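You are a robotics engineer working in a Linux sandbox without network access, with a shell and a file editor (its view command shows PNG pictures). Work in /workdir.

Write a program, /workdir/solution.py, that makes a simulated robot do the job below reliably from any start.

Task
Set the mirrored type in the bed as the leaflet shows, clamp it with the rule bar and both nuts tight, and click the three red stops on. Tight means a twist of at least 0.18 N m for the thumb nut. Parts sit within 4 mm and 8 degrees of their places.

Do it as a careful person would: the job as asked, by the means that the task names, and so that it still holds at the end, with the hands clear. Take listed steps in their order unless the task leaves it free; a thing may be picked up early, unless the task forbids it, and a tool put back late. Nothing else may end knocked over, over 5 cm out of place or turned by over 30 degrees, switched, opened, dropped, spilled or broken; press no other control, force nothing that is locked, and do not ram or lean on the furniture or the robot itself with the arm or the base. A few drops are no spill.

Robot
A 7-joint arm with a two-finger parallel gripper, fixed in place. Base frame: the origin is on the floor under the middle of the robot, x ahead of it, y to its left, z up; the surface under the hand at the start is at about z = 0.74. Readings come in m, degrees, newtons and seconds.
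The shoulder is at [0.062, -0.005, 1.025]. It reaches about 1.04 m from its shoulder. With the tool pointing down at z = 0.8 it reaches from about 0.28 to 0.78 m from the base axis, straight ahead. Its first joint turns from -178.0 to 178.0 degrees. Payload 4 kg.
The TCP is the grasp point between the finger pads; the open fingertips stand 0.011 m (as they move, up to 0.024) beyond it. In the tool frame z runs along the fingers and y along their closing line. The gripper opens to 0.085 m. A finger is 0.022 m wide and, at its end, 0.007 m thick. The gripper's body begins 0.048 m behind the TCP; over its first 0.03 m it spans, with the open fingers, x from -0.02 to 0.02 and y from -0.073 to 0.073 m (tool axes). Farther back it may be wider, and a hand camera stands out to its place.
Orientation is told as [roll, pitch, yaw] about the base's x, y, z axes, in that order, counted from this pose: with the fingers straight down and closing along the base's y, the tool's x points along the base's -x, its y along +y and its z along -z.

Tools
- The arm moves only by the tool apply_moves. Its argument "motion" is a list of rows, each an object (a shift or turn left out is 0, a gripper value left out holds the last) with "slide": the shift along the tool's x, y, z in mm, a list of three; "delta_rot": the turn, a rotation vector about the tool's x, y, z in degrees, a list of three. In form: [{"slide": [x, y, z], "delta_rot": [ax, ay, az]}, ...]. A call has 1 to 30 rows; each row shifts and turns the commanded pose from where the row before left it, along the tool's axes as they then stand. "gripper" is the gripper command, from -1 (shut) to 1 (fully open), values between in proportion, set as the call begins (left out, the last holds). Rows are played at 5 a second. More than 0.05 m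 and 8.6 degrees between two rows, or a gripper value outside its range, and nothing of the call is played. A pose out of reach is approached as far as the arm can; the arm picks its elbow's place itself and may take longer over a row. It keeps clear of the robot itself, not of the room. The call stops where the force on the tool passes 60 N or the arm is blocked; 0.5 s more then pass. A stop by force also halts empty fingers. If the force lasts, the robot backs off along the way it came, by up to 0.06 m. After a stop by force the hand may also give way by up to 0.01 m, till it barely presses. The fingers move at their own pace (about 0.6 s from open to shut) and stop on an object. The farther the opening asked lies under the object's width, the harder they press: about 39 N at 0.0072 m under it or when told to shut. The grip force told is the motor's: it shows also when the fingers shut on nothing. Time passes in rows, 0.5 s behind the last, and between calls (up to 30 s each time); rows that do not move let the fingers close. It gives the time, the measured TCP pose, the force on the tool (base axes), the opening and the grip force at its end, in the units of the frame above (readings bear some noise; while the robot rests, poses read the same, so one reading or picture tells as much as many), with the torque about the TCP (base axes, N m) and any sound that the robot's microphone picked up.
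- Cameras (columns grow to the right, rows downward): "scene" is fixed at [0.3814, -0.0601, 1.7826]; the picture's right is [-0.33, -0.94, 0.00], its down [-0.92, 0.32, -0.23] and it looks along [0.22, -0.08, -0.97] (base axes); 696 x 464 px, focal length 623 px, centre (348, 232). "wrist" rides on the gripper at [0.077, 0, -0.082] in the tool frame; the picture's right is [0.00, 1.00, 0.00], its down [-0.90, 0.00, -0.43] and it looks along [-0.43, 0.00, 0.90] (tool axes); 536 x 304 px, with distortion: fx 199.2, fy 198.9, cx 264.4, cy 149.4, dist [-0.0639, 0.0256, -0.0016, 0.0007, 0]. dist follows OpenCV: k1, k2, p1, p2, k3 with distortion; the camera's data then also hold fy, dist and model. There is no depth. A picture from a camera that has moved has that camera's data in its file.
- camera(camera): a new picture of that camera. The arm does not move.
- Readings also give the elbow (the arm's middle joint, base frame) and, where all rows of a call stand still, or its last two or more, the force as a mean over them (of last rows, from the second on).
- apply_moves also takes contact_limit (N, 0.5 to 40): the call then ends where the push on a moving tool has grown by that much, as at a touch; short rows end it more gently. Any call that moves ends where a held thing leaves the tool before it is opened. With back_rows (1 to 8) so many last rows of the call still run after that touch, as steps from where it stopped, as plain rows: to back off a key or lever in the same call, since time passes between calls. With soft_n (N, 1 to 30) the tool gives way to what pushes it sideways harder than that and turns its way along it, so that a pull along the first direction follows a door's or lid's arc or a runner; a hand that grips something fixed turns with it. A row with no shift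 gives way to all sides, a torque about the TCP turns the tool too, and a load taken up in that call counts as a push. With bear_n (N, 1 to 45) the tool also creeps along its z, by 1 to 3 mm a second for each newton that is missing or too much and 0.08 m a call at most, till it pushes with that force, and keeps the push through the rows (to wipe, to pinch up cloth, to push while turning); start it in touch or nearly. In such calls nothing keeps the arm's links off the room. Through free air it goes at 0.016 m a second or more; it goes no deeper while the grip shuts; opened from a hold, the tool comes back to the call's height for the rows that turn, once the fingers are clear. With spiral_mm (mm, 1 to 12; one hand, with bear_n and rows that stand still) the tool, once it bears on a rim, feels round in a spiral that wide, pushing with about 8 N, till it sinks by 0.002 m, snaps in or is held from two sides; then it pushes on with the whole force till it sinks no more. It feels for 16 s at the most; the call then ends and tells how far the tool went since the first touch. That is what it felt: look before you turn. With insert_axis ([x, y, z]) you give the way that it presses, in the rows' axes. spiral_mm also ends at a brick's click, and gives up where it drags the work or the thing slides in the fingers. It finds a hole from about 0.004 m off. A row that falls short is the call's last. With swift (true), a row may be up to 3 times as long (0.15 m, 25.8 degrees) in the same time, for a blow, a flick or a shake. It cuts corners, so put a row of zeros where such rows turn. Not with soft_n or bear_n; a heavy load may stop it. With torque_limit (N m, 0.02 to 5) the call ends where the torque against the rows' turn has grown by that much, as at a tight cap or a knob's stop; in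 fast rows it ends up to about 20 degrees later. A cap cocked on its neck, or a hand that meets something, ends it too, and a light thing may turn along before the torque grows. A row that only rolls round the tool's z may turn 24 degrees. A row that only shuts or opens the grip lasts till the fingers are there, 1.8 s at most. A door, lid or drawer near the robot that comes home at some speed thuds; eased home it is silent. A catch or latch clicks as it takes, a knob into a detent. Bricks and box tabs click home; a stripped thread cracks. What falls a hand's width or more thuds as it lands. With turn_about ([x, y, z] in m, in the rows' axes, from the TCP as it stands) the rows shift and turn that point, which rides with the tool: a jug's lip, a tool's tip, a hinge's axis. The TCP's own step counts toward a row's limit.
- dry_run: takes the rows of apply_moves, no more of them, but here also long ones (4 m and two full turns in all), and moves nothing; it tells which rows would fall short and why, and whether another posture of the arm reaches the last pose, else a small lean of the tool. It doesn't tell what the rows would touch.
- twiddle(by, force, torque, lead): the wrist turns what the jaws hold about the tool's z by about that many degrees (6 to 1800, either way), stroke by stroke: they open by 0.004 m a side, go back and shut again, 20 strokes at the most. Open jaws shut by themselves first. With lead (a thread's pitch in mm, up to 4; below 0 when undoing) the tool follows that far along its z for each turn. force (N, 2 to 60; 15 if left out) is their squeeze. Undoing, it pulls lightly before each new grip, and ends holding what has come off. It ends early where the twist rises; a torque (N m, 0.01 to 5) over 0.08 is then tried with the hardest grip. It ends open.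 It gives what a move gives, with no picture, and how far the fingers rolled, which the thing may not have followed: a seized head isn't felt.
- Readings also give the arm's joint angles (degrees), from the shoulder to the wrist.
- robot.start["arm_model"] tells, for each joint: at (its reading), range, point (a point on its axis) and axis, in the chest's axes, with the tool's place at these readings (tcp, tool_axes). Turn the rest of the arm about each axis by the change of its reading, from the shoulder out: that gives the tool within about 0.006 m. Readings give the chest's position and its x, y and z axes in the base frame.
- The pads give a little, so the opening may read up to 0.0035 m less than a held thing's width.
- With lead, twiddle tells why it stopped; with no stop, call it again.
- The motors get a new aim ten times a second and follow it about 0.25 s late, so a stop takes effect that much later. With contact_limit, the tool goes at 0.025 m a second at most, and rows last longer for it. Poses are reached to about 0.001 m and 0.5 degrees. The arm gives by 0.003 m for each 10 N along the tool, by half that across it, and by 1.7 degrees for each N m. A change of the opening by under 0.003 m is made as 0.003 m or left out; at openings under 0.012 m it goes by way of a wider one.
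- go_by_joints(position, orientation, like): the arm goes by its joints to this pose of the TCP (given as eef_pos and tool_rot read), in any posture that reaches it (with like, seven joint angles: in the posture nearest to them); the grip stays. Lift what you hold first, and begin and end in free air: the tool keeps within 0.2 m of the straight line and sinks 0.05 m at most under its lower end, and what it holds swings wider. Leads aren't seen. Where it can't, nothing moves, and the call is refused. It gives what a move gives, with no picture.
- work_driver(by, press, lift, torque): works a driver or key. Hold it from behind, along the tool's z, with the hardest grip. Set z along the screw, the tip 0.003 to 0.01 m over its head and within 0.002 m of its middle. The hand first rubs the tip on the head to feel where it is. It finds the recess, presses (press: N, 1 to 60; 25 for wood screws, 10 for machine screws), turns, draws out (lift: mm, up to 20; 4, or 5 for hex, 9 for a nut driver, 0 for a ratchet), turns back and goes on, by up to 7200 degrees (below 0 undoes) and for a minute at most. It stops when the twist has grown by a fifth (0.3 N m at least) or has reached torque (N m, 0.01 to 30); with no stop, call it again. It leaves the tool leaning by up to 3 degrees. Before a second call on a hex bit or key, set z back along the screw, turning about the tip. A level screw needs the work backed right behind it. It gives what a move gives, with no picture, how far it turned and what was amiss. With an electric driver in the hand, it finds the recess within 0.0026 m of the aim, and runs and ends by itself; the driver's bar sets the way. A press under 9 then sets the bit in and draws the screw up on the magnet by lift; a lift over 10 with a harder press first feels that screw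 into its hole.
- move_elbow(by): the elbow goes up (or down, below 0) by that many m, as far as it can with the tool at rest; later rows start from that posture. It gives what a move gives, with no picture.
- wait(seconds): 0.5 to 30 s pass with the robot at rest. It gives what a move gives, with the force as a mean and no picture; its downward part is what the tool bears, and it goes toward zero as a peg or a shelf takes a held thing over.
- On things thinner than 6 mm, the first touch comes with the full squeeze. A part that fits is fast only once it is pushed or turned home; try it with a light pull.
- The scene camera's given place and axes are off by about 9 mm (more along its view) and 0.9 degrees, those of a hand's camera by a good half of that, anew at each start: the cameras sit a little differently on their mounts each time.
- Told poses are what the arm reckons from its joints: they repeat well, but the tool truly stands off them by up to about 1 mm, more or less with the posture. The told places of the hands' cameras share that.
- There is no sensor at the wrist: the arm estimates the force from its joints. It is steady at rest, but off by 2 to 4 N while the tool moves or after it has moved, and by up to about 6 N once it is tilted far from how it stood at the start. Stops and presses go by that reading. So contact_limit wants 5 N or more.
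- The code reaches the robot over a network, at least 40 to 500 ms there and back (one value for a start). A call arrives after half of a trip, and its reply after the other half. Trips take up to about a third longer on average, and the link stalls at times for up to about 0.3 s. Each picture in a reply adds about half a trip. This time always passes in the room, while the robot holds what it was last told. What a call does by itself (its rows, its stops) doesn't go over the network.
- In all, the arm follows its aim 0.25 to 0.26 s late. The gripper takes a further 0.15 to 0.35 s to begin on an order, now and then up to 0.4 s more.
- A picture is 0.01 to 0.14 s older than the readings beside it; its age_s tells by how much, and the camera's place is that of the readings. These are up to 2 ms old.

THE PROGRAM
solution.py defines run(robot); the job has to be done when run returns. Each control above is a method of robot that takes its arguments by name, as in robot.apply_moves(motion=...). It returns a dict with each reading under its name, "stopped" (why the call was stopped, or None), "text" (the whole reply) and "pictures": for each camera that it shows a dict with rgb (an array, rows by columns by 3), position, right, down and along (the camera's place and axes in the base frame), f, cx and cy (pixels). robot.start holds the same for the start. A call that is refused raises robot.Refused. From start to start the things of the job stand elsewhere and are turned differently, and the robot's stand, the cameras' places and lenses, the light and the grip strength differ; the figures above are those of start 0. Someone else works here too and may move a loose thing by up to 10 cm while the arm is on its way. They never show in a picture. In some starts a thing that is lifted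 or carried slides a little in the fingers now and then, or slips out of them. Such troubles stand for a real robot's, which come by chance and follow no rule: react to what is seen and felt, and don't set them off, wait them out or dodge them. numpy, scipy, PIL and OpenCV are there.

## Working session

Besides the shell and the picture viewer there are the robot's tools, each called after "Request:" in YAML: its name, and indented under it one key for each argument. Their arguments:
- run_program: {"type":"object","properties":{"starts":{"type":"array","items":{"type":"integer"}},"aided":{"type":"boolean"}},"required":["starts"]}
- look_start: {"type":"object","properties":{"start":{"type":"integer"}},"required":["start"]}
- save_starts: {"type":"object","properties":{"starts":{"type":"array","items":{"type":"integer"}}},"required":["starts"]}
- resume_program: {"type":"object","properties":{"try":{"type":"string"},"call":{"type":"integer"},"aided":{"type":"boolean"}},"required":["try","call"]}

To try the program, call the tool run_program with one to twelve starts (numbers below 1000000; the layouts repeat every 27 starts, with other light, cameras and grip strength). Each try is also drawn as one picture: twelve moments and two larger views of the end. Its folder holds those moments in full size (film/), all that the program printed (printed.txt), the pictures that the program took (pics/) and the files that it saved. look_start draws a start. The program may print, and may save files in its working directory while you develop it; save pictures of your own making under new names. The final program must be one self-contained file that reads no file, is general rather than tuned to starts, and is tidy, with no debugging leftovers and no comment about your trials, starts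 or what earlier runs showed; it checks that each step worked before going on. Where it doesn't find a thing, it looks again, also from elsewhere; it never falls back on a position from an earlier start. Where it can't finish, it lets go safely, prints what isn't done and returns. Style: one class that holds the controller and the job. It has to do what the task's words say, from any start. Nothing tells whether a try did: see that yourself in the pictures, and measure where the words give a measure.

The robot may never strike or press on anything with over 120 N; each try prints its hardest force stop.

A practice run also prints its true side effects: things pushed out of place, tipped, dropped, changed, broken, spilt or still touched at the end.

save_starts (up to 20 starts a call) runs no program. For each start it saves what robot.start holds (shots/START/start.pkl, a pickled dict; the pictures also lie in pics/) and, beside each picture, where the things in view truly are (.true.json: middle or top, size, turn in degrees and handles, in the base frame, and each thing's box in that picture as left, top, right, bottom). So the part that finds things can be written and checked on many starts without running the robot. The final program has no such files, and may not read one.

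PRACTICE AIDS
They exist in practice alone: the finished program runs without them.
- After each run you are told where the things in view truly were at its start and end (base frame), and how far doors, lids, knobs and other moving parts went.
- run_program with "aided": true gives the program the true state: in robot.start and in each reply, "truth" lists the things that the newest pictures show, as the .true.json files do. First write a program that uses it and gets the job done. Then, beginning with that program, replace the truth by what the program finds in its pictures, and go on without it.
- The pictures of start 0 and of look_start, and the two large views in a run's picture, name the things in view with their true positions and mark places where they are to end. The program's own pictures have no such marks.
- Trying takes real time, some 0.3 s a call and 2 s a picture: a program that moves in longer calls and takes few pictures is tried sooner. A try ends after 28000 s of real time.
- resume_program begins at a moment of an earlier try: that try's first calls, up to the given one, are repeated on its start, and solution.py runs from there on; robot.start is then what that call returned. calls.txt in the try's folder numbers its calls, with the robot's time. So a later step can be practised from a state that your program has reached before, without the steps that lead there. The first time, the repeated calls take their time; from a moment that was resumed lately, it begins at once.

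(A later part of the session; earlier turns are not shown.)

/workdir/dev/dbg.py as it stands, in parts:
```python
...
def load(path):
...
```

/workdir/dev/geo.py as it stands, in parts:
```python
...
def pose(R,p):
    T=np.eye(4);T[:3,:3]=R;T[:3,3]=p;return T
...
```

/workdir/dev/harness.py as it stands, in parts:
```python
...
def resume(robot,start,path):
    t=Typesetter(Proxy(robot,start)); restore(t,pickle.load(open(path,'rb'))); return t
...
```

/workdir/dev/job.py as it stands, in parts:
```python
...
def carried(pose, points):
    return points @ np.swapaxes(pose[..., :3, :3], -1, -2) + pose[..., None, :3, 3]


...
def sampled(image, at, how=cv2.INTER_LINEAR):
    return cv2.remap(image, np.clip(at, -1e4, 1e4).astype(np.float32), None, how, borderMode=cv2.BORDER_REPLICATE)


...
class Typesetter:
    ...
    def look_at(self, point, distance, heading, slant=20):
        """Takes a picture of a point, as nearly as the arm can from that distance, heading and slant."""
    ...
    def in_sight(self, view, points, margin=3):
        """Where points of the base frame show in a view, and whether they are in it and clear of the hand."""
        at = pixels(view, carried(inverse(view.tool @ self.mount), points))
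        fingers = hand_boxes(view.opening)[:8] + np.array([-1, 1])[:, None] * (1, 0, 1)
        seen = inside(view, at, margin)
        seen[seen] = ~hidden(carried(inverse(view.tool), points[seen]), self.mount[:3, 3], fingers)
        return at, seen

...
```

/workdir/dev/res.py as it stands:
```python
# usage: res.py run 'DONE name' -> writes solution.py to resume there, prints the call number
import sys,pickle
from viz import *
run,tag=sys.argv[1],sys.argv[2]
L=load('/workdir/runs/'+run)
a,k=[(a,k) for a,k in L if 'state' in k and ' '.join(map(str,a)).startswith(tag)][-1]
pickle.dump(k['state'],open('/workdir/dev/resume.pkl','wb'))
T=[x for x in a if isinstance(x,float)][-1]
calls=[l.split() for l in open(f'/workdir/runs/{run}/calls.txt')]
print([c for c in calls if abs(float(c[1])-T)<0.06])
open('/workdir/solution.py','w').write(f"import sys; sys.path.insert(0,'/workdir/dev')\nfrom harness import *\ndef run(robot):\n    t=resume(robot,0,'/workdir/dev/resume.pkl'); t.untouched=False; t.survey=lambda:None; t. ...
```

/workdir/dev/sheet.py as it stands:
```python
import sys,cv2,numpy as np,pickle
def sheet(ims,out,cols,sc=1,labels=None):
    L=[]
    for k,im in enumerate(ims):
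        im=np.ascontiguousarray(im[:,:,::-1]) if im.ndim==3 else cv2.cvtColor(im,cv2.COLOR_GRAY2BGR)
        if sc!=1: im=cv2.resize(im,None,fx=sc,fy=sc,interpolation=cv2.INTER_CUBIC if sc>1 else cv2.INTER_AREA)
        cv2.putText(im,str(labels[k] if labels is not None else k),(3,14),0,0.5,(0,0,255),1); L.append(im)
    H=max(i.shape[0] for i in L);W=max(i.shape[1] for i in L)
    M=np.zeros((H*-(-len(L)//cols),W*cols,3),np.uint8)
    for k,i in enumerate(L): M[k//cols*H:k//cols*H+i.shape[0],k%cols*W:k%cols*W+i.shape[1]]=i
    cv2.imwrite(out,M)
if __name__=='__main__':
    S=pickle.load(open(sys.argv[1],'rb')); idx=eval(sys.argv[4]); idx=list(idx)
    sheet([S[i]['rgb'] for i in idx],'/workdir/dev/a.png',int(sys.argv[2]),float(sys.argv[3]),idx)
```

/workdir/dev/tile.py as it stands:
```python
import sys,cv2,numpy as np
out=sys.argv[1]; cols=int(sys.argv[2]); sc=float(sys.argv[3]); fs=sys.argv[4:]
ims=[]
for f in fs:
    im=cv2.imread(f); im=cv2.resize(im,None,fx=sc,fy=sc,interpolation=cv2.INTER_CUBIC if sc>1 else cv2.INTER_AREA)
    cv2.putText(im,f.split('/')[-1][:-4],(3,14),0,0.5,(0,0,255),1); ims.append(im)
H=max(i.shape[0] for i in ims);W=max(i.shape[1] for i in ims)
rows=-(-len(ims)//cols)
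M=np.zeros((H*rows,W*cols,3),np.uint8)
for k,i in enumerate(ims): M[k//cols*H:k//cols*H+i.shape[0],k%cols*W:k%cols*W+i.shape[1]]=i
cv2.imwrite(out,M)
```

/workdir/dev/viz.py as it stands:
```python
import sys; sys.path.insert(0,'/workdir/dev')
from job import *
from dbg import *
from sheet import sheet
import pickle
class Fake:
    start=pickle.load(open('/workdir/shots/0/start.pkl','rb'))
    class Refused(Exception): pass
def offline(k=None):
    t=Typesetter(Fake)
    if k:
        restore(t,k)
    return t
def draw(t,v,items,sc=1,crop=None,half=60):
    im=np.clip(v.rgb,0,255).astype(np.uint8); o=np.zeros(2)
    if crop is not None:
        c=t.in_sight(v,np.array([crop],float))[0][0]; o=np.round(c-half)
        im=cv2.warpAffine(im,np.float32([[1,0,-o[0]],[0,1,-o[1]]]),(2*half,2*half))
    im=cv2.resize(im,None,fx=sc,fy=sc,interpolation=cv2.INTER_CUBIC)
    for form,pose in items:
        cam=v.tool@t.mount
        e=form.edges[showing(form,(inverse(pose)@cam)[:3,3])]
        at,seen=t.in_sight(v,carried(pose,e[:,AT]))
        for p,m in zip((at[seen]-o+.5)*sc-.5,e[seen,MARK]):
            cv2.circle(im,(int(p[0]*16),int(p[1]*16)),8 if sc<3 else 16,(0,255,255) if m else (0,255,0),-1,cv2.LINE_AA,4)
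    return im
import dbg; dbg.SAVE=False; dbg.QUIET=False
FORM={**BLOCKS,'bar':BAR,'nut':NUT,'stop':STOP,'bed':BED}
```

Request:
run_program:
  starts: [201,202,203,204,205,206,207,208,209,210,211,212]

```text
start 201: the program ran to its end; ended at 1577 s after 821 calls; force stops 0; side effects: none; picture: runs/033_start201/film.png
truly, at the start (base frame, m): type bed middle [0.553, 0.125, 0.764], turned -90.0 degrees; letter n block middle [0.516, 0.365, 0.761], turned -20.0 degrees; letter i block middle [0.716, 0.475, 0.752], turned 167.0 degrees; letter g block middle [0.604, -0.04, 0.761], turned 161.0 degrees; letter h block middle [0.547, 0.47, 0.752], turned 84.0 degrees; letter t block middle [0.617, 0.47, 0.752], turned 94.0 degrees; star block middle [0.767, 0.103, 0.752], turned 75.0 degrees; letter o block middle [0.634, 0.339, 0.761], turned -52.0 degrees; letter w block middle [0.699, 0.359, 0.761], turned -16.0 degrees; letter l block middle [0.641, 0.409, 0.761], turned 170.0 degrees; moon block middle [0.459, 0.386, 0.761], turned -156.0 degrees; brass rule bar middle [0.701, 0.125, 0.766], turned -90.0 degrees; thumb nut middle [0.542, -0.025, 0.754], turned -68.0 degrees; thumb nut middle [0.452, -0.029, 0.752], turned -82.0 degrees; lay stop middle [0.664, -0.057, 0.756], turned 83.0 degrees; lay stop middle [0.534, -0.13, 0.756], turned 176.0 degrees
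truly, at the end (base frame, m): type bed middle [0.554, 0.125, 0.764], turned -90.0 degrees; letter n block middle [0.59, 0.081, 0.768], turned -90.0 degrees; letter i block middle [0.59, 0.101, 0.768], turned 90.0 degrees; letter g block middle [0.59, 0.119, 0.768], turned -90.0 degrees; letter h block middle [0.59, 0.144, 0.768], turned -90.0 degrees; letter t block middle [0.59, 0.167, 0.769], turned -90.0 degrees; star block middle [0.519, 0.077, 0.768], turned -90.0 degrees; letter o block middle [0.519, 0.098, 0.768], turned -90.0 degrees; letter w block middle [0.518, 0.129, 0.768], turned -90.0 degrees; letter l block middle [0.519, 0.155, 0.769], turned -90.0 degrees; moon block middle [0.519, 0.172, 0.769], turned -90.0 degrees; brass rule bar middle [0.555, 0.125, 0.771], turned 90.0 degrees; thumb nut middle [0.554, 0.217, 0.773], turned -85.0 degrees; thumb nut middle [0.554, 0.033, 0.773], turned -50.0 degrees; lay stop middle [0.482, 0.089, 0.772], turned -24.0 degrees; lay stop middle [0.482, 0.161, 0.772], turned -24.0 degrees
The type is set and clamped, and the stops are on.

start 202: the program ran to its end; ended at 1420 s after 676 calls; force stops 0; side effects: none; picture: runs/033_start202/film.png
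truly, at the start (base frame, m): type bed middle [0.486, 0.01, 0.764], turned 83.0 degrees; letter n block middle [0.645, 0.063, 0.761], turned 61.0 degrees; letter i block middle [0.539, 0.304, 0.761], turned 109.0 degrees; letter g block middle [0.561, -0.22, 0.761], turned 43.0 degrees; letter h block middle [0.451, 0.236, 0.759], turned 133.0 degrees; letter t block middle [0.581, 0.194, 0.761], turned -9.0 degrees; star block middle [0.772, 0.158, 0.752], turned 176.0 degrees; letter o block middle [0.535, 0.374, 0.752], turned 140.0 degrees; letter w block middle [0.597, 0.264, 0.761], turned -176.0 degrees; letter l block middle [0.732, 0.372, 0.752], turned -103.0 degrees; moon block middle [0.648, 0.156, 0.761], turned 151.0 degrees; brass rule bar middle [0.701, 0.025, 0.766], turned -90.0 degrees; thumb nut middle [0.683, -0.206, 0.754], turned -11.0 degrees; thumb nut middle [0.65, -0.287, 0.754], turned 47.0 degrees; lay stop middle [0.517, -0.267, 0.756], turned -72.0 degrees; lay stop middle [0.476, -0.216, 0.756], turned -157.0 degrees
truly, at the end (base frame, m): type bed middle [0.486, 0.011, 0.764], turned 82.0 degrees; letter n block middle [0.457, 0.058, 0.768], turned 82.0 degrees; letter i block middle [0.454, 0.039, 0.768], turned -98.0 degrees; letter g block middle [0.452, 0.021, 0.768], turned 82.0 degrees; letter h block middle [0.448, -0.004, 0.768], turned 82.0 degrees; letter t block middle [0.445, -0.027, 0.768], turned 82.0 degrees; star block middle [0.528, 0.054, 0.768], turned 82.0 degrees; letter o block middle [0.525, 0.032, 0.768], turned -98.0 degrees; letter w block middle [0.521, 0.002, 0.768], turned 82.0 degrees; letter l block middle [0.517, -0.024, 0.768], turned 82.0 degrees; moon block middle [0.515, -0.041, 0.769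], turned 82.0 degrees; brass rule bar middle [0.486, 0.011, 0.771], turned 82.0 degrees; thumb nut middle [0.499, 0.102, 0.773], turned -72.0 degrees; thumb nut middle [0.474, -0.08, 0.773], turned -29.0 degrees; lay stop middle [0.553, -0.034, 0.772], turned -161.0 degrees; lay stop middle [0.421, -0.059, 0.772], turned -57.0 degrees
The type is set and clamped, and the stops are on.

start 203: the program ran to its end; ended at 1559 s after 762 calls; force stops 0; side effects: none; picture: runs/033_start203/film.png
truly, at the start (base frame, m): type bed middle [0.492, 0.134, 0.764], turned 178.0 degrees; letter n block middle [0.594, 0.459, 0.761], turned 149.0 degrees; letter i block middle [0.586, 0.523, 0.752], turned -159.0 degrees; letter g block middle [0.667, -0.169, 0.755], turned -132.0 degrees; letter h block middle [0.547, 0.381, 0.761], turned -34.0 degrees; letter t block middle [0.48, 0.4, 0.761], turned -23.0 degrees; star block middle [0.782, 0.349, 0.752], turned 159.0 degrees; letter o block middle [0.525, 0.271, 0.761], turned 96.0 degrees; letter w block middle [0.687, 0.484, 0.761], turned 7.0 degrees; letter l block middle [0.642, 0.332, 0.761], turned 15.0 degrees; moon block middle [0.506, 0.521, 0.747], turned 100.0 degrees; brass rule bar middle [0.747, -0.002, 0.755], turned 75.0 degrees; thumb nut middle [0.546, -0.041, 0.754], turned -168.0 degrees; thumb nut middle [0.549, -0.155, 0.75], turned -103.0 degrees; lay stop middle [0.553, -0.081, 0.756], turned 95.0 degrees; lay stop middle [0.615, -0.172, 0.747], turned 163.0 degrees
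truly, at the end (base frame, m): type bed middle [0.492, 0.135, 0.764], turned 177.0 degrees; letter n block middle [0.447, 0.101, 0.768], turned -3.0 degrees; letter i block middle [0.467, 0.1, 0.768], turned -3.0 degrees; letter g block middle [0.485, 0.099, 0.768], turned 177.0 degrees; letter h block middle [0.51, 0.098, 0.769], turned -3.0 degrees; letter t block middle [0.533, 0.097, 0.769], turned 177.0 degrees; star block middle [0.446, 0.173, 0.768], turned 177.0 degrees; letter o block middle [0.467, 0.172, 0.768], turned -3.0 degrees; letter w block middle [0.498, 0.17, 0.768], turned 177.0 degrees; letter l block middle [0.524, 0.169, 0.769], turned 177.0 degrees; moon block middle [0.541, 0.168, 0.769], turned 177.0 degrees; brass rule bar middle [0.493, 0.134, 0.771], turned 177.0 degrees; thumb nut middle [0.584, 0.131, 0.773], turned 26.0 degrees; thumb nut middle [0.4, 0.139, 0.773], turned -35.0 degrees; lay stop middle [0.567, 0.076, 0.772], turned -171.0 degrees; lay stop middle [0.46, 0.208, 0.772], turned 115.0 degrees
The type is set and clamped, and the stops are on.

start 204: the program ran to its end; ended at 1661 s after 809 calls; force stops 0; side effects: none; picture: runs/033_start204/film.png
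truly, at the start (base frame, m): type bed middle [0.517, 0.113, 0.764], turned -16.0 degrees; letter n block middle [0.651, 0.312, 0.761], turned 15.0 degrees; letter i block middle [0.601, 0.388, 0.761], turned -180.0 degrees; letter g block middle [0.54, -0.055, 0.761], turned -70.0 degrees; letter h block middle [0.727, 0.345, 0.761], turned -62.0 degrees; letter t block middle [0.575, 0.475, 0.751], turned -92.0 degrees; star block middle [0.751, 0.242, 0.752], turned -125.0 degrees; letter o block middle [0.483, 0.308, 0.761], turned 80.0 degrees; letter w block middle [0.699, 0.466, 0.756], turned -99.0 degrees; letter l block middle [0.632, 0.399, 0.761], turned -174.0 degrees; moon block middle [0.581, 0.325, 0.761], turned -84.0 degrees; brass rule bar middle [0.696, 0.069, 0.766], turned 91.0 degrees; thumb nut middle [0.57, -0.129, 0.754], turned -2.0 degrees; thumb nut middle [0.664, -0.161, 0.754], turned 144.0 degrees; lay stop middle [0.51, -0.179, 0.756], turned 147.0 degrees; lay stop middle [0.661, -0.215, 0.747], turned 87.0 degrees
truly, at the end (base frame, m): type bed middle [0.518, 0.113, 0.764], turned -16.0 degrees; letter n block middle [0.569, 0.136, 0.768], turned -16.0 degrees; letter i block middle [0.55, 0.141, 0.768], turned 164.0 degrees; letter g block middle [0.533, 0.146, 0.768], turned -16.0 degrees; letter h block middle [0.509, 0.153, 0.768], turned 164.0 degrees; letter t block middle [0.486, 0.16, 0.769], turned -16.0 degrees; star block middle [0.554, 0.066, 0.768], turned -16.0 degrees; letter o block middle [0.534, 0.072, 0.768], turned -16.0 degrees; letter w block middle [0.504, 0.08, 0.768], turned -16.0 degrees; letter l block middle [0.479, 0.088, 0.769], turned -16.0 degrees; moon block middle [0.462, 0.092, 0.769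], turned -15.0 degrees; brass rule bar middle [0.518, 0.114, 0.771], turned 164.0 degrees; thumb nut middle [0.606, 0.088, 0.773], turned -7.0 degrees; thumb nut middle [0.429, 0.139, 0.773], turned -139.0 degrees; lay stop middle [0.458, 0.188, 0.772], turned 52.0 degrees; lay stop middle [0.463, 0.054, 0.772], turned 74.0 degrees
The type is set and clamped, and the stops are on.

start 205: the program ran to its end; ended at 1570 s after 684 calls; force stops 0; side effects: none; picture: runs/033_start205/film.png
truly, at the start (base frame, m): type bed middle [0.512, 0.125, 0.764], turned 179.0 degrees; letter n block middle [0.659, 0.249, 0.761], turned -2.0 degrees; letter i block middle [0.664, 0.188, 0.761], turned -19.0 degrees; letter g block middle [0.563, -0.133, 0.761], turned -10.0 degrees; letter h block middle [0.494, 0.422, 0.752], turned -47.0 degrees; letter t block middle [0.705, 0.315, 0.761], turned -60.0 degrees; star block middle [0.72, 0.233, 0.761], turned 55.0 degrees; letter o block middle [0.743, 0.37, 0.756], turned 172.0 degrees; letter w block middle [0.672, 0.417, 0.756], turned -156.0 degrees; letter l block middle [0.586, 0.425, 0.752], turned -167.0 degrees; moon block middle [0.479, 0.305, 0.761], turned -99.0 degrees; brass rule bar middle [0.703, -0.023, 0.764], turned -74.0 degrees; thumb nut middle [0.614, -0.041, 0.754], turned -80.0 degrees; thumb nut middle [0.587, -0.239, 0.754], turned 102.0 degrees; lay stop middle [0.603, 0.004, 0.756], turned -129.0 degrees; lay stop middle [0.715, -0.158, 0.756], turned -163.0 degrees
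truly, at the end (base frame, m): type bed middle [0.512, 0.125, 0.764], turned 178.0 degrees; letter n block middle [0.468, 0.091, 0.768], turned -2.0 degrees; letter i block middle [0.487, 0.09, 0.768], turned -2.0 degrees; letter g block middle [0.506, 0.09, 0.768], turned 178.0 degrees; letter h block middle [0.53, 0.089, 0.769], turned 178.0 degrees; letter t block middle [0.554, 0.088, 0.769], turned 178.0 degrees; star block middle [0.465, 0.162, 0.768], turned 178.0 degrees; letter o block middle [0.487, 0.162, 0.768], turned 178.0 degrees; letter w block middle [0.517, 0.161, 0.768], turned 178.0 degrees; letter l block middle [0.544, 0.16, 0.769], turned 178.0 degrees; moon block middle [0.56, 0.16, 0.769], turned 178.0 degrees; brass rule bar middle [0.512, 0.125, 0.771], turned 178.0 degrees; thumb nut middle [0.42, 0.128, 0.773], turned -42.0 degrees; thumb nut middle [0.604, 0.123, 0.773], turned -109.0 degrees; lay stop middle [0.588, 0.068, 0.772], turned 165.0 degrees; lay stop middle [0.478, 0.198, 0.772], turned -108.0 degrees
The type is set and clamped, and the stops are on.

start 206: the program ran to its end; ended at 1484 s after 766 calls; force stops 0; side effects: none; picture: runs/033_start206/film.png
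truly, at the start (base frame, m): type bed middle [0.459, 0.124, 0.764], turned -39.0 degrees; letter n block middle [0.745, 0.371, 0.756], turned -9.0 degrees; letter i block middle [0.555, 0.468, 0.752], turned 106.0 degrees; letter g block middle [0.673, -0.189, 0.761], turned 159.0 degrees; letter h block middle [0.647, 0.223, 0.761], turned -171.0 degrees; letter t block middle [0.61, 0.357, 0.761], turned -37.0 degrees; star block middle [0.762, 0.283, 0.752], turned 70.0 degrees; letter o block middle [0.677, 0.349, 0.761], turned -2.0 degrees; letter w block middle [0.714, 0.458, 0.757], turned 173.0 degrees; letter l block middle [0.644, 0.274, 0.761], turned 97.0 degrees; moon block middle [0.529, 0.313, 0.761], turned 104.0 degrees; brass rule bar middle [0.719, 0.06, 0.766], turned -80.0 degrees; thumb nut middle [0.581, -0.072, 0.754], turned 152.0 degrees; thumb nut middle [0.586, -0.211, 0.745], turned 26.0 degrees; lay stop middle [0.563, -0.128, 0.756], turned -156.0 degrees; lay stop middle [0.502, -0.17, 0.756], turned -101.0 degrees
truly, at the end (base frame, m): type bed middle [0.46, 0.124, 0.764], turned -39.0 degrees; letter n block middle [0.516, 0.125, 0.768], turned 140.0 degrees; letter i block middle [0.5, 0.137, 0.768], turned 140.0 degrees; letter g block middle [0.486, 0.149, 0.768], turned -40.0 degrees; letter h block middle [0.467, 0.165, 0.769], turned 141.0 degrees; letter t block middle [0.449, 0.179, 0.769], turned -39.0 degrees; star block middle [0.474, 0.067, 0.768], turned -39.0 degrees; letter o block middle [0.457, 0.08, 0.768], turned -39.0 degrees; letter w block middle [0.434, 0.099, 0.768], turned -39.0 degrees; letter l block middle [0.413, 0.116, 0.768], turned -39.0 degrees; moon block middle [0.4, 0.127, 0.768],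 turned -39.0 degrees; brass rule bar middle [0.46, 0.125, 0.771], turned -40.0 degrees; thumb nut middle [0.388, 0.183, 0.773], turned 139.0 degrees; thumb nut middle [0.531, 0.066, 0.773], turned 56.0 degrees; lay stop middle [0.442, 0.046, 0.772], turned 25.0 degrees; lay stop middle [0.434, 0.216, 0.772], turned -177.0 degrees
The type is set and clamped, and the stops are on.

start 207: the program ran to its end; ended at 1474 s after 749 calls; force stops 0; side effects: none; picture: runs/033_start207/film.png
truly, at the start (base frame, m): type bed middle [0.541, 0.115, 0.764], turned 84.0 degrees; letter n block middle [0.545, 0.392, 0.761], turned -29.0 degrees; letter i block middle [0.51, 0.467, 0.752], turned 84.0 degrees; letter g block middle [0.578, -0.165, 0.761], turned 135.0 degrees; letter h block middle [0.759, 0.428, 0.752], turned -13.0 degrees; letter t block middle [0.473, 0.369, 0.761], turned -80.0 degrees; star block middle [0.711, 0.324, 0.761], turned -110.0 degrees; letter o block middle [0.527, 0.32, 0.761], turned 67.0 degrees; letter w block middle [0.678, 0.405, 0.761], turned -90.0 degrees; letter l block middle [0.592, 0.472, 0.752], turned 161.0 degrees; moon block middle [0.618, 0.396, 0.761], turned 63.0 degrees; brass rule bar middle [0.701, 0.125, 0.766], turned -90.0 degrees; thumb nut middle [0.587, -0.036, 0.754], turned -176.0 degrees; thumb nut middle [0.461, -0.088, 0.754], turned 89.0 degrees; lay stop middle [0.42, -0.051, 0.747], turned -11.0 degrees; lay stop middle [0.644, -0.045, 0.756], turned 71.0 degrees
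truly, at the end (base frame, m): type bed middle [0.542, 0.116, 0.764], turned 84.0 degrees; letter n block middle [0.51, 0.162, 0.768], turned -96.0 degrees; letter i block middle [0.508, 0.143, 0.768], turned -96.0 degrees; letter g block middle [0.506, 0.125, 0.768], turned 84.0 degrees; letter h block middle [0.503, 0.1, 0.769], turned 84.0 degrees; letter t block middle [0.501, 0.077, 0.769], turned 84.0 degrees; star block middle [0.582, 0.159, 0.768], turned 84.0 degrees; letter o block middle [0.58, 0.138, 0.768], turned -96.0 degrees; letter w block middle [0.576, 0.108, 0.769], turned 84.0 degrees; letter l block middle [0.573, 0.081, 0.769], turned 84.0 degrees; moon block middle [0.572, 0.065, 0.769], turned 84.0 degrees; brass rule bar middle [0.541, 0.116, 0.771], turned 84.0 degrees; thumb nut middle [0.531, 0.024, 0.773], turned -97.0 degrees; thumb nut middle [0.552, 0.207, 0.773], turned 28.0 degrees; lay stop middle [0.478, 0.044, 0.772], turned 68.0 degrees; lay stop middle [0.609, 0.072, 0.772], turned -174.0 degrees
The type is set and clamped, and the stops are on.

start 208: the program ran to its end; ended at 1492 s after 735 calls; force stops 0; side effects: none; picture: runs/033_start208/film.png
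truly, at the start (base frame, m): type bed middle [0.553, 0.075, 0.764], turned -90.0 degrees; letter n block middle [0.643, 0.422, 0.752], turned 94.0 degrees; letter i block middle [0.558, 0.424, 0.752], turned 60.0 degrees; letter g block middle [0.695, -0.266, 0.752], turned -81.0 degrees; letter h block middle [0.708, 0.308, 0.761], turned 81.0 degrees; letter t block middle [0.534, 0.245, 0.761], turned -46.0 degrees; star block middle [0.752, 0.236, 0.748], turned -32.0 degrees; letter o block middle [0.533, 0.374, 0.761], turned 101.0 degrees; letter w block middle [0.65, 0.287, 0.761], turned 8.0 degrees; letter l block middle [0.592, 0.284, 0.761], turned 41.0 degrees; moon block middle [0.448, 0.336, 0.758], turned -99.0 degrees; brass rule bar middle [0.756, 0.079, 0.749], turned -92.0 degrees; thumb nut middle [0.66, -0.193, 0.754], turned -41.0 degrees; thumb nut middle [0.642, -0.137, 0.754], turned 115.0 degrees; lay stop middle [0.52, -0.273, 0.747], turned 82.0 degrees; lay stop middle [0.629, -0.267, 0.747], turned 175.0 degrees
truly, at the end (base frame, m): type bed middle [0.553, 0.075, 0.764], turned -90.0 degrees; letter n block middle [0.589, 0.031, 0.768], turned -90.0 degrees; letter i block middle [0.589, 0.051, 0.768], turned 90.0 degrees; letter g block middle [0.59, 0.069, 0.768], turned -90.0 degrees; letter h block middle [0.59, 0.094, 0.768], turned -90.0 degrees; letter t block middle [0.59, 0.117, 0.769], turned -90.0 degrees; star block middle [0.517, 0.027, 0.768], turned -90.0 degrees; letter o block middle [0.518, 0.048, 0.768], turned 90.0 degrees; letter w block middle [0.518, 0.079, 0.768], turned -90.0 degrees; letter l block middle [0.518, 0.105, 0.768], turned -90.0 degrees; moon block middle [0.518, 0.122, 0.769], turned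 -90.0 degrees; brass rule bar middle [0.554, 0.074, 0.771], turned 90.0 degrees; thumb nut middle [0.553, -0.017, 0.773], turned -67.0 degrees; thumb nut middle [0.554, 0.167, 0.773], turned 163.0 degrees; lay stop middle [0.482, 0.111, 0.772], turned -3.0 degrees; lay stop middle [0.481, 0.039, 0.772], turned -152.0 degrees
The type is set and clamped, and the stops are on.

start 209: the program ran to its end; ended at 1549 s after 752 calls; force stops 0; side effects: none; picture: runs/033_start209/film.png
truly, at the start (base frame, m): type bed middle [0.553, 0.025, 0.764], turned -90.0 degrees; letter n block middle [0.668, 0.361, 0.757], turned 12.0 degrees; letter i block middle [0.46, 0.214, 0.761], turned -158.0 degrees; letter g block middle [0.464, -0.188, 0.761], turned 80.0 degrees; letter h block middle [0.665, 0.213, 0.761], turned 31.0 degrees; letter t block middle [0.493, 0.351, 0.759], turned 149.0 degrees; star block middle [0.774, 0.139, 0.752], turned 110.0 degrees; letter o block middle [0.604, 0.271, 0.761], turned -139.0 degrees; letter w block middle [0.678, 0.305, 0.761], turned -90.0 degrees; letter l block middle [0.576, 0.374, 0.752], turned -146.0 degrees; moon block middle [0.52, 0.219, 0.761], turned -115.0 degrees; brass rule bar middle [0.765, -0.094, 0.749], turned -100.0 degrees; thumb nut middle [0.637, -0.318, 0.745], turned 82.0 degrees; thumb nut middle [0.545, -0.315, 0.745], turned 43.0 degrees; lay stop middle [0.676, -0.322, 0.747], turned 12.0 degrees; lay stop middle [0.667, -0.15, 0.756], turned 174.0 degrees
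truly, at the end (base frame, m): type bed middle [0.554, 0.025, 0.764], turned -90.0 degrees; letter n block middle [0.59, -0.018, 0.768], turned 90.0 degrees; letter i block middle [0.59, 0.002, 0.768], turned -90.0 degrees; letter g block middle [0.59, 0.02, 0.768], turned -90.0 degrees; letter h block middle [0.59, 0.045, 0.769], turned -90.0 degrees; letter t block middle [0.59, 0.068, 0.769], turned -90.0 degrees; star block middle [0.518, -0.023, 0.768], turned -90.0 degrees; letter o block middle [0.519, -0.001, 0.768], turned -90.0 degrees; letter w block middle [0.519, 0.029, 0.769], turned -90.0 degrees; letter l block middle [0.519, 0.056, 0.769], turned -90.0 degrees; moon block middle [0.519, 0.073, 0.769], turned -90.0 degrees; brass rule bar middle [0.555, 0.025, 0.771], turned 90.0 degrees; thumb nut middle [0.554, -0.067, 0.773], turned -7.0 degrees; thumb nut middle [0.555, 0.117, 0.773], turned 118.0 degrees; lay stop middle [0.609, 0.103, 0.772], turned -171.0 degrees; lay stop middle [0.482, 0.062, 0.772], turned -24.0 degrees
The type is set and clamped, and the stops are on.

start 210: the program ran to its end; ended at 2115 s after 978 calls; force stops 0; side effects: none; picture: runs/033_start210/film.png
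truly, at the start (base frame, m): type bed middle [0.603, -0.125, 0.764], turned -90.0 degrees; letter n block middle [0.727, 0.096, 0.761], turned 76.0 degrees; letter i block middle [0.53, 0.112, 0.761], turned 93.0 degrees; letter g block middle [0.566, -0.474, 0.752], turned 64.0 degrees; letter h block middle [0.792, 0.201, 0.752], turned 5.0 degrees; letter t block middle [0.552, 0.221, 0.752], turned -50.0 degrees; star block middle [0.824, 0.025, 0.752], turned -115.0 degrees; letter o block middle [0.599, 0.04, 0.761], turned 154.0 degrees; letter w block middle [0.7, 0.159, 0.761], turned 145.0 degrees; letter l block middle [0.62, 0.175, 0.761], turned -6.0 degrees; moon block middle [0.492, 0.026, 0.747], turned 5.0 degrees; brass rule bar middle [0.768, -0.164, 0.766], turned -92.0 degrees; thumb nut middle [0.681, -0.28, 0.754], turned -71.0 degrees; thumb nut middle [0.689, -0.451, 0.752], turned 70.0 degrees; lay stop middle [0.616, -0.462, 0.747], turned -35.0 degrees; lay stop middle [0.638, -0.271, 0.756], turned -124.0 degrees
truly, at the end (base frame, m): type bed middle [0.604, -0.126, 0.764], turned -90.0 degrees; letter n block middle [0.64, -0.169, 0.768], turned -90.0 degrees; letter i block middle [0.64, -0.15, 0.768], turned 90.0 degrees; letter g block middle [0.64, -0.131, 0.768], turned -90.0 degrees; letter h block middle [0.64, -0.107, 0.769], turned -90.0 degrees; letter t block middle [0.64, -0.083, 0.769], turned -90.0 degrees; star block middle [0.568, -0.174, 0.768], turned -90.0 degrees; letter o block middle [0.569, -0.152, 0.768], turned -90.0 degrees; letter w block middle [0.569, -0.122, 0.769], turned -90.0 degrees; letter l block middle [0.569, -0.095, 0.769], turned -90.0 degrees; moon block middle [0.569, -0.079, 0.769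], turned -90.0 degrees; brass rule bar middle [0.605, -0.125, 0.771], turned -90.0 degrees; thumb nut middle [0.604, -0.218, 0.773], turned -119.0 degrees; thumb nut middle [0.605, -0.034, 0.773], turned 16.0 degrees; lay stop middle [0.66, -0.048, 0.772], turned 119.0 degrees; lay stop middle [0.532, -0.089, 0.772], turned -111.0 degrees
The type is set and clamped, and the stops are on.

start 211: the program ran to its end; ended at 1894 s after 784 calls; force stops 0; side effects: none; picture: runs/033_start211/film.png
truly, at the start (base frame, m): type bed middle [0.553, 0.225, 0.764], turned -90.0 degrees; letter n block middle [0.574, 0.564, 0.757], turned 124.0 degrees; letter i block middle [0.452, 0.44, 0.759], turned 91.0 degrees; letter g block middle [0.614, 0.074, 0.761], turned 101.0 degrees; letter h block middle [0.65, 0.417, 0.761], turned -143.0 degrees; letter t block middle [0.431, 0.381, 0.751], turned -9.0 degrees; star block middle [0.786, 0.445, 0.752], turned 57.0 degrees; letter o block middle [0.502, 0.498, 0.761], turned -151.0 degrees; letter w block middle [0.713, 0.517, 0.761], turned 129.0 degrees; letter l block middle [0.495, 0.574, 0.749], turned -36.0 degrees; moon block middle [0.59, 0.449, 0.761], turned -48.0 degrees; brass rule bar middle [0.701, 0.225, 0.766], turned -90.0 degrees; thumb nut middle [0.556, -0.01, 0.754], turned -94.0 degrees; thumb nut middle [0.537, -0.085, 0.754], turned 157.0 degrees; lay stop middle [0.668, -0.019, 0.756], turned -119.0 degrees; lay stop middle [0.488, -0.065, 0.756], turned 133.0 degrees
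truly, at the end (base frame, m): type bed middle [0.553, 0.225, 0.764], turned -90.0 degrees; letter n block middle [0.589, 0.182, 0.768], turned 90.0 degrees; letter i block middle [0.589, 0.201, 0.768], turned 90.0 degrees; letter g block middle [0.589, 0.22, 0.768], turned -90.0 degrees; letter h block middle [0.589, 0.244, 0.768], turned 90.0 degrees; letter t block middle [0.589, 0.268, 0.769], turned -91.0 degrees; star block middle [0.518, 0.177, 0.768], turned -90.0 degrees; letter o block middle [0.518, 0.198, 0.768], turned 90.0 degrees; letter w block middle [0.518, 0.229, 0.768], turned -90.0 degrees; letter l block middle [0.518, 0.255, 0.769], turned -90.0 degrees; moon block middle [0.518, 0.272, 0.769], turned -90.0 degrees; brass rule bar middle [0.554, 0.225, 0.771], turned 90.0 degrees; thumb nut middle [0.554, 0.317, 0.773], turned -14.0 degrees; thumb nut middle [0.553, 0.133, 0.773], turned 155.0 degrees; lay stop middle [0.481, 0.261, 0.772], turned 13.0 degrees; lay stop middle [0.608, 0.303, 0.772], turned -159.0 degrees
The type is set and clamped, and the stops are on.

start 212: the program ran to its end; ended at 1794 s after 802 calls; force stops 0; side effects: none; picture: runs/033_start212/film.png
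truly, at the start (base frame, m): type bed middle [0.57, -0.028, 0.764], turned -86.0 degrees; letter n block middle [0.679, 0.255, 0.761], turned 161.0 degrees; letter i block middle [0.717, 0.326, 0.761], turned -11.0 degrees; letter g block middle [0.561, -0.231, 0.761], turned 16.0 degrees; letter h block middle [0.551, 0.219, 0.759], turned -94.0 degrees; letter t block middle [0.676, 0.182, 0.761], turned -147.0 degrees; star block middle [0.897, 0.009, 0.752], turned 0.0 degrees; letter o block middle [0.666, 0.361, 0.757], turned -110.0 degrees; letter w block middle [0.717, 0.064, 0.761], turned 89.0 degrees; letter l block middle [0.598, 0.175, 0.761], turned 106.0 degrees; moon block middle [0.808, 0.247, 0.761], turned -36.0 degrees; brass rule bar middle [0.807, 0.037, 0.766], turned 110.0 degrees; thumb nut middle [0.756, -0.186, 0.754], turned -85.0 degrees; thumb nut middle [0.651, -0.186, 0.754], turned -6.0 degrees; lay stop middle [0.694, 0.013, 0.756], turned 164.0 degrees; lay stop middle [0.669, -0.229, 0.756], turned -141.0 degrees
truly, at the end (base frame, m): type bed middle [0.57, -0.028, 0.764], turned -86.0 degrees; letter n block middle [0.609, -0.069, 0.768], turned -86.0 degrees; letter i block middle [0.607, -0.05, 0.768], turned -86.0 degrees; letter g block middle [0.606, -0.031, 0.768], turned -86.0 degrees; letter h block middle [0.605, -0.007, 0.769], turned -86.0 degrees; letter t block middle [0.603, 0.017, 0.769], turned -86.0 degrees; star block middle [0.537, -0.079, 0.768], turned -86.0 degrees; letter o block middle [0.536, -0.057, 0.768], turned 94.0 degrees; letter w block middle [0.534, -0.027, 0.768], turned -86.0 degrees; letter l block middle [0.532, 0.0, 0.769], turned -86.0 degrees; moon block middle [0.531, 0.017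, 0.769], turned -86.0 degrees; brass rule bar middle [0.571, -0.029, 0.771], turned -86.0 degrees; thumb nut middle [0.576, -0.12, 0.773], turned -114.0 degrees; thumb nut middle [0.564, 0.063, 0.773], turned 59.0 degrees; lay stop middle [0.62, 0.053, 0.772], turned 145.0 degrees; lay stop middle [0.496, 0.003, 0.772], turned -143.0 degrees
The type is set and clamped, and the stops are on.
```

```bash
cd /workdir/runs; for d in 033_*; do echo "$d $(for k in dropped missed 'no way' seek regrasp spiral shove 'find bed' elbow 'joints refused' gone doubt twiddle; do n=$(grep -c "^$k" $d/dbg.txt); [ $n -gt 0 ] && echo -n "$k:$n "; done)"; done; for s in 210 211 212; do echo == $s; grep '^twiddle\|^DONE tight\|DONE .* nut' 033_start$s/dbg.txt | sed 's/the twist at the wrist rose to the torque asked for/TW/; s/\[.*\]//' | cut -c1-110 | tr '\n' '|'; echo; done
```

```text
033_start201 dropped:1 seek:1 regrasp:12 spiral:1 doubt:1 twiddle:12 
033_start202 regrasp:5 joints refused:2 twiddle:12 
033_start203 seek:1 regrasp:9 doubt:1 twiddle:13 
033_start204 dropped:3 seek:3 regrasp:9 doubt:1 twiddle:14 
033_start205 seek:1 regrasp:5 twiddle:14 
033_start206 dropped:1 seek:2 regrasp:7 doubt:3 twiddle:13 
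033_start207 regrasp:8 joints refused:1 doubt:2 twiddle:12 
033_start208 regrasp:7 spiral:1 doubt:2 twiddle:13 
033_start209 dropped:1 seek:1 regrasp:8 twiddle:16 
033_start210 dropped:1 seek:2 regrasp:13 shove:1 doubt:11 twiddle:14 
033_start211 regrasp:10 doubt:2 twiddle:13 
033_start212 regrasp:10 spiral:1 find bed:1 joints refused:2 twiddle:12 
== 210
twiddle 480 0.3  480.0 None None|twiddle 720 0.3  720.0 None None|twiddle 708.0 0.3  708.0 None None|DONE first nut 1196.2|twiddle 480 0.3  480.0 None None|twiddle 720 0.3  720.0 None None|twiddle 708.0 0.3  708.0 None None|DONE second nut 1510.4|twiddle 480 0.2  371.0 TW None|twiddle 480 0.2  201.0 TW None|twiddle 240 0.36  213.0 TW None|twiddle 240 0.36  60.0 TW None|twiddle 240 0.36  240.0 None None|twiddle 240 0.23  22.0 TW None|twiddle 240 0.36  240.0 None None|twiddle 240 0.23  39.0 TW None|DONE tight 1782.1|
== 211
twiddle 480 0.3  480.0 None None|twiddle 720 0.3  720.0 None None|twiddle 708.0 0.3  708.0 None None|DONE first nut 1092.4|twiddle 480 0.3  480.0 None None|twiddle 720 0.3  720.0 None None|twiddle 708.0 0.3  708.0 None None|DONE second nut 1284.8|twiddle 480 0.2  356.0 TW None|twiddle 480 0.2  186.0 TW None|twiddle 240 0.36  240.0 None None|twiddle 240 0.23  1.0 TW None|twiddle 240 0.36  36.0 TW None|twiddle 240 0.36  61.0 TW None|twiddle 240 0.36  207.0 TW None|DONE tight 1523.2|
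== 212
twiddle 480 0.3  480.0 None None|twiddle 720 0.3  720.0 None None|twiddle 708.0 0.3  708.0 None None|DONE first nut 1032.1|twiddle 480 0.3  480.0 None None|twiddle 720 0.3  720.0 None None|twiddle 708.0 0.3  708.0 None None|DONE second nut 1215.8|twiddle 480 0.2  342.0 TW None|twiddle 480 0.2  133.0 TW None|twiddle 240 0.36  1.0 TW None|twiddle 240 0.36  54.0 TW None|twiddle 240 0.36  48.0 TW None|twiddle 240 0.36  2.0 TW None|DONE tight 1391.2|
```

```bash
cd /workdir/runs; F="s/np.float[0-9]*//g; s/array//"; grep -n -B5 -A10 '^find bed' 033_start212/dbg.txt | sed "$F" | cut -c1-140; grep -h '^bed ' 033_*/dbg.txt | awk '{print $(NF-1)}' | sort -n | head -12 | tr '\n' ' '; echo; grep -n 'regrasp\|shove\|seek\|dropped\|DONE' 033_start210/dbg.txt | sed "$F" | cut -c1-110 | tail -28
```

```text
226-put -0.6 [ 0.5  0.9 -1.1]
227-hover second stop [ 0.52  0.36 -0.19  0.11  0.42 -0.26] 0 stop [ 528.  -260.3  750.8] y-140 t0 p4.3 s0.72 m0.00 n65
228-closed [-0.11 -0.17  0.56  0.1  -0.   -0.4 ] 14.1 13.8
229-held [-0.03 -0.19 -0.54  0.02 -0.66  0.  ] stop [496.    2.4 796.4] y4 t1 p3.5 s0.62 m0.00 n65
230-bed [-0.16  0.13 -0.01  0.   -0.   -0.01] 0.44 101
231:find bed
232-locate bed [570.2 -28.3 760.9  -0.    0.1 -85.9] 0.53 1104
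233-held [-0.24 -0.14 -0.41  0.   -0.55  0.  ] stop [496.1   2.1 795.5] y4 t1 p3.9 s0.66 m0.00 n65
234-bed [-0.07  0.45 -0.07  0.   -0.   -0.08] 0.42 101
235-lowered 0.8 [ 0.45  0.3  -0.84  0.25 -0.01  0.21] [1.1 2.1 5.1]
236-press None 2 [1.6 1.6 5. ] [-36.7  -71.18  29.  ] 14.1 7.1 0.6
237-press None 4 [1.6 1.6 6.1] [-36.69 -72.68  26.3 ] 14.1 7.1 0.8
238-press None 6 [1.7 1.2 4.6] [-36.98 -73.86  25.19] 14.1 7.1 3.4
239-press None 8 [1.2 1.3 8. ] [-36.81 -74.47  23.89] 14.1 7.1 4.5
240-press None 10 [ 0.4  1.2 11.9] [-36.81 -74.37  23.69] 14.1 7.1 4.6
241-press None 12 [-0.2  1.1 13.9] [-36.81 -74.37  23.59] 14.1 7.1 4.6
0.4 0.42 0.44 0.48 0.48 0.5 0.51 0.52 0.53 0.53 0.54 0.54 
95:regrasp star ((1.7), 32, (30.0), ([508., 235., 740.]), (0.0))
107:DONE star 476.4
110:dropped O 0.0 stopped in row 12: the held thing left the tool; the commanded pose is now the measured one
111:seek O [579.26 -81.49 739.99]
169:DONE O 770.1
177:DONE W 803.8
185:DONE L 836.3
186:regrasp moon ((4.9), 32, (28.0), ([553., 100., 749.]), (0.0))
188:regrasp moon ((2.3), 32, (14.0), ([563., 103., 756.]), (90.0))
193:regrasp moon ((5.0), 32, (30.0), ([568., 100., 749.]), (0.0))
205:DONE moon 944.5
217:regrasp rule bar ((2.1), 5, (15.0), ([613., 100., 749.]), (0.0))
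229:DONE rule bar 1021.6
239:DONE first nut 1196.2
242:regrasp second nut None
243:shove second nut None
248:seek second nut [ 690.27 -450.51  739.99]
250:regrasp second nut ((5.3), 25, (12.0), ([598., 100., 749.]), (0.0))
264:DONE second nut 1510.4
279:DONE tight 1782.1
295:regrasp first stop ((5.3), 13.8, (31.0), ([ 463., -410.,  740.]), (0.0))
313:DONE first stop 1878.2
315:regrasp second stop ((1.0), 13.8, (0.0), ([ 477., -340.,  747.]), (90.0))
320:regrasp second stop ((4.0), 13.8, (30.0), ([ 478., -350.,  740.]), (0.0))
336:DONE second stop 1981.6
338:regrasp third stop ((0.9), 13.8, (1.0), ([ 543., -342.,  756.]), (90.0))
343:regrasp third stop ((3.7), 13.8, (30.0), ([ 538., -350.,  749.]), (0.0))
359:DONE third stop 2099.5
```

```bash
cd /workdir/dev; cat > w8.py <<'EOF'
from viz import *
import dbg; dbg.QUIET=True
import glob
ims=[]
for d in sorted(glob.glob('../runs/033_*')):
    L=load(d)
    st=[k for a,k in L if a and a[0]=='sweep'][0]
    t=offline(st['state'])
    best=None
    u,w=np.meshgrid(np.linspace(210,-210,420),np.linspace(297,0,297))
    pts=carried(t.leaflet.pose,np.dstack([w,u,0*u]).reshape(-1,3))
    acc=np.zeros((297,420,3));wt=np.zeros((297,420))
    for v in st['views']:
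        at,seen=t.in_sight(v,pts)
        dist=np.linalg.norm(pts-(v.tool@t.mount)[:3,3],axis=1)
        w_=(seen*(100/dist)**12).reshape(297,420)
        acc+=w_[...,None]*sampled(v.rgb,at.reshape(297,420,2)); wt+=w_
    ims.append(np.clip(acc/(wt[...,None]+1e-20),0,255).astype(np.uint8))
cv2.imwrite('a.png',np.vstack([np.hstack(ims[i:i+4]) for i in (0,4,8)])[...,::-1])
EOF
python w8.py
```

```text
(no output)
```

View /workdir/dev/a.png

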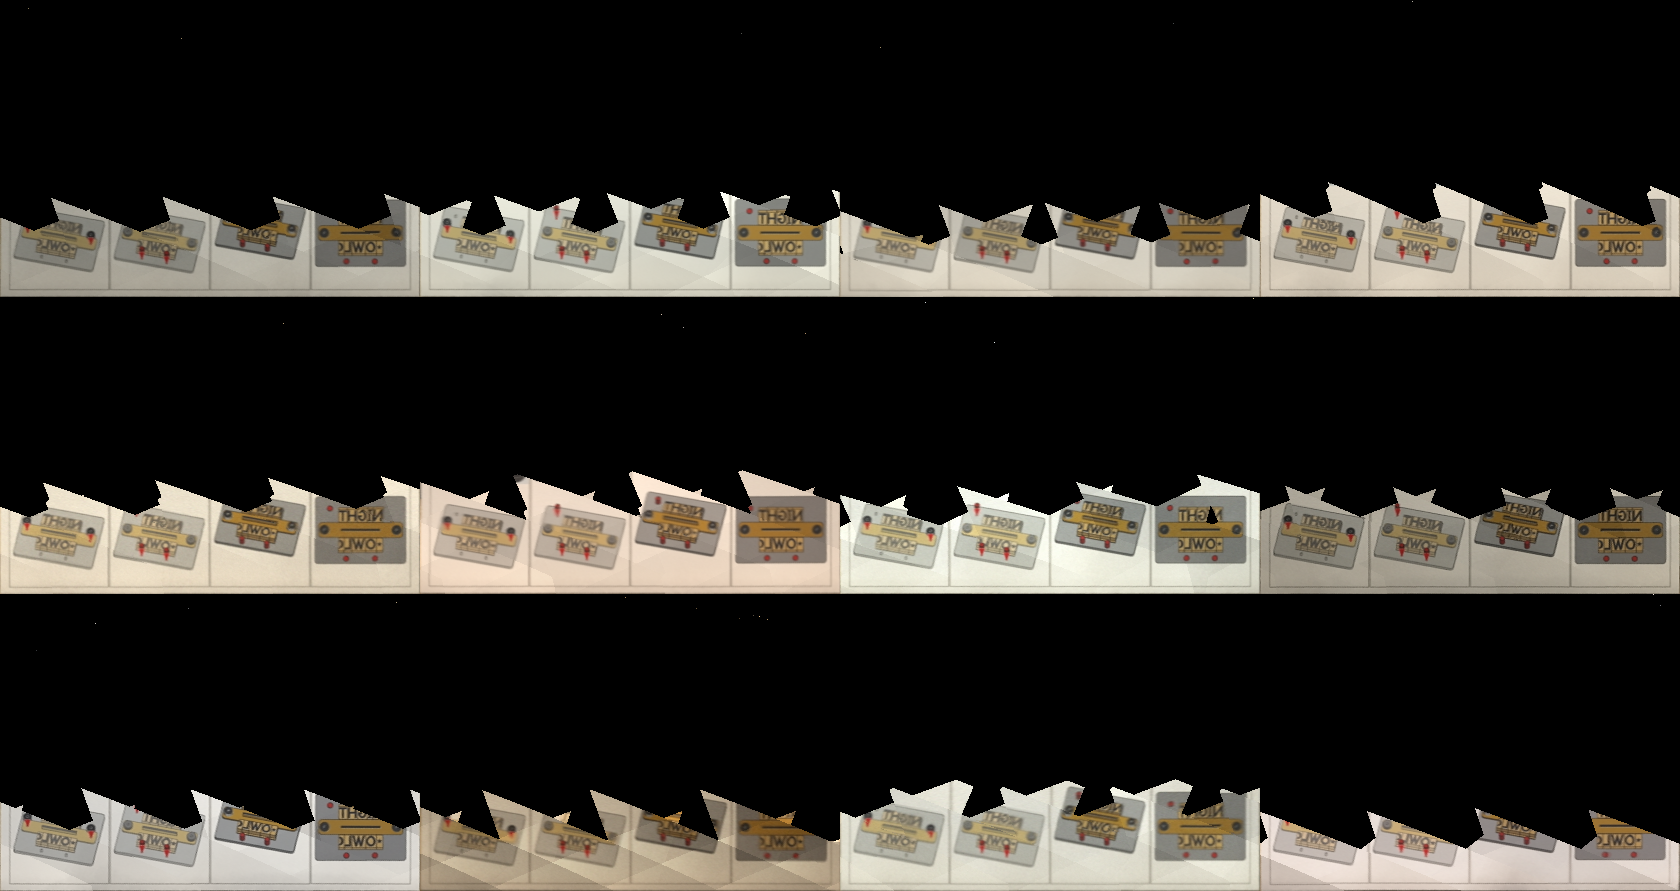

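```bash
cd /workdir/dev; python res.py 033_start207 'DONE third stop'; cat > /workdir/solution.py <<'EOF'
import sys; sys.path.insert(0,'/workdir/dev')
from harness import *
def run(robot):
    t=resume(robot,0,'/workdir/dev/resume.pkl'); t.untouched=False
    V=[]
    for h,s in ((0,10),(90,45),(180,40),(270,45)):
        V+=t.look_at(t.bed.pose[:3,3],150,h,s)
    for x in (200,110):
        for y in (-105,105):
            p=carried(t.leaflet.pose,np.array([[x,y,0.]]))[0]
            V+=t.look_at(p,170,0,55)
    pickle.dump(V,open('/workdir/dev/views.pkl','wb'))
EOF
```

```text
[['736', '1458.9', 's', 'apply_moves']]
```

Request:
resume_program:
  try: "033_start207"
  call: 736

```text
start 207: the program ran to its end; ended at 1295 s after 33 calls; force stops 0; side effects: none; picture: runs/034_start207/film.png
truly, at the start (base frame, m): type bed middle [0.541, 0.115, 0.764], turned 84.0 degrees; letter n block middle [0.545, 0.392, 0.761], turned -29.0 degrees; letter i block middle [0.51, 0.467, 0.752], turned 84.0 degrees; letter g block middle [0.578, -0.165, 0.761], turned 135.0 degrees; letter h block middle [0.759, 0.428, 0.752], turned -13.0 degrees; letter t block middle [0.473, 0.369, 0.761], turned -80.0 degrees; star block middle [0.711, 0.324, 0.761], turned -110.0 degrees; letter o block middle [0.527, 0.32, 0.761], turned 67.0 degrees; letter w block middle [0.678, 0.405, 0.761], turned -90.0 degrees; letter l block middle [0.592, 0.472, 0.752], turned 161.0 degrees; moon block middle [0.618, 0.396, 0.761], turned 63.0 degrees; brass rule bar middle [0.701, 0.125, 0.766], turned -90.0 degrees; thumb nut middle [0.587, -0.036, 0.754], turned -176.0 degrees; thumb nut middle [0.461, -0.088, 0.754], turned 89.0 degrees; lay stop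 middle [0.42, -0.051, 0.747], turned -11.0 degrees; lay stop middle [0.644, -0.045, 0.756], turned 71.0 degrees
truly, at the end (base frame, m): type bed middle [0.541, 0.116, 0.764], turned 84.0 degrees; letter n block middle [0.509, 0.163, 0.769], turned -96.0 degrees; letter i block middle [0.507, 0.143, 0.769], turned -96.0 degrees; letter g block middle [0.506, 0.125, 0.769], turned 84.0 degrees; letter h block middle [0.502, 0.101, 0.769], turned 84.0 degrees; letter t block middle [0.5, 0.077, 0.769], turned 84.0 degrees; star block middle [0.581, 0.16, 0.769], turned 84.0 degrees; letter o block middle [0.579, 0.138, 0.769], turned -96.0 degrees; letter w block middle [0.576, 0.108, 0.769], turned 84.0 degrees; letter l block middle [0.573, 0.082, 0.769], turned 84.0 degrees; moon block middle [0.571, 0.065, 0.769], turned 84.0 degrees; brass rule bar middle [0.541, 0.115, 0.772], turned 84.0 degrees; thumb nut middle [0.551, 0.207, 0.774], turned 28.0 degrees; lay stop middle [0.647, -0.046, 0.756], turned -17.0 degrees; lay stop middle [0.677, -0.205, 0.747], turned 7.0 degrees; type leaflet middle [0.896, 0.036, 0.873], turned -98.0 degrees
```

```bash
cd /workdir/dev; ls ../runs/034_start207/pics | grep png | tr '\n' ' '; python tile.py a.png 2 1.6 $(ls ../runs/034_start207/pics/*_wrist.png | tail -8)
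```

```text
797_wrist.png 802_wrist.png 806_wrist.png 809_wrist.png 813_wrist.png 819_wrist.png 823_wrist.png 827_wrist.png 
```

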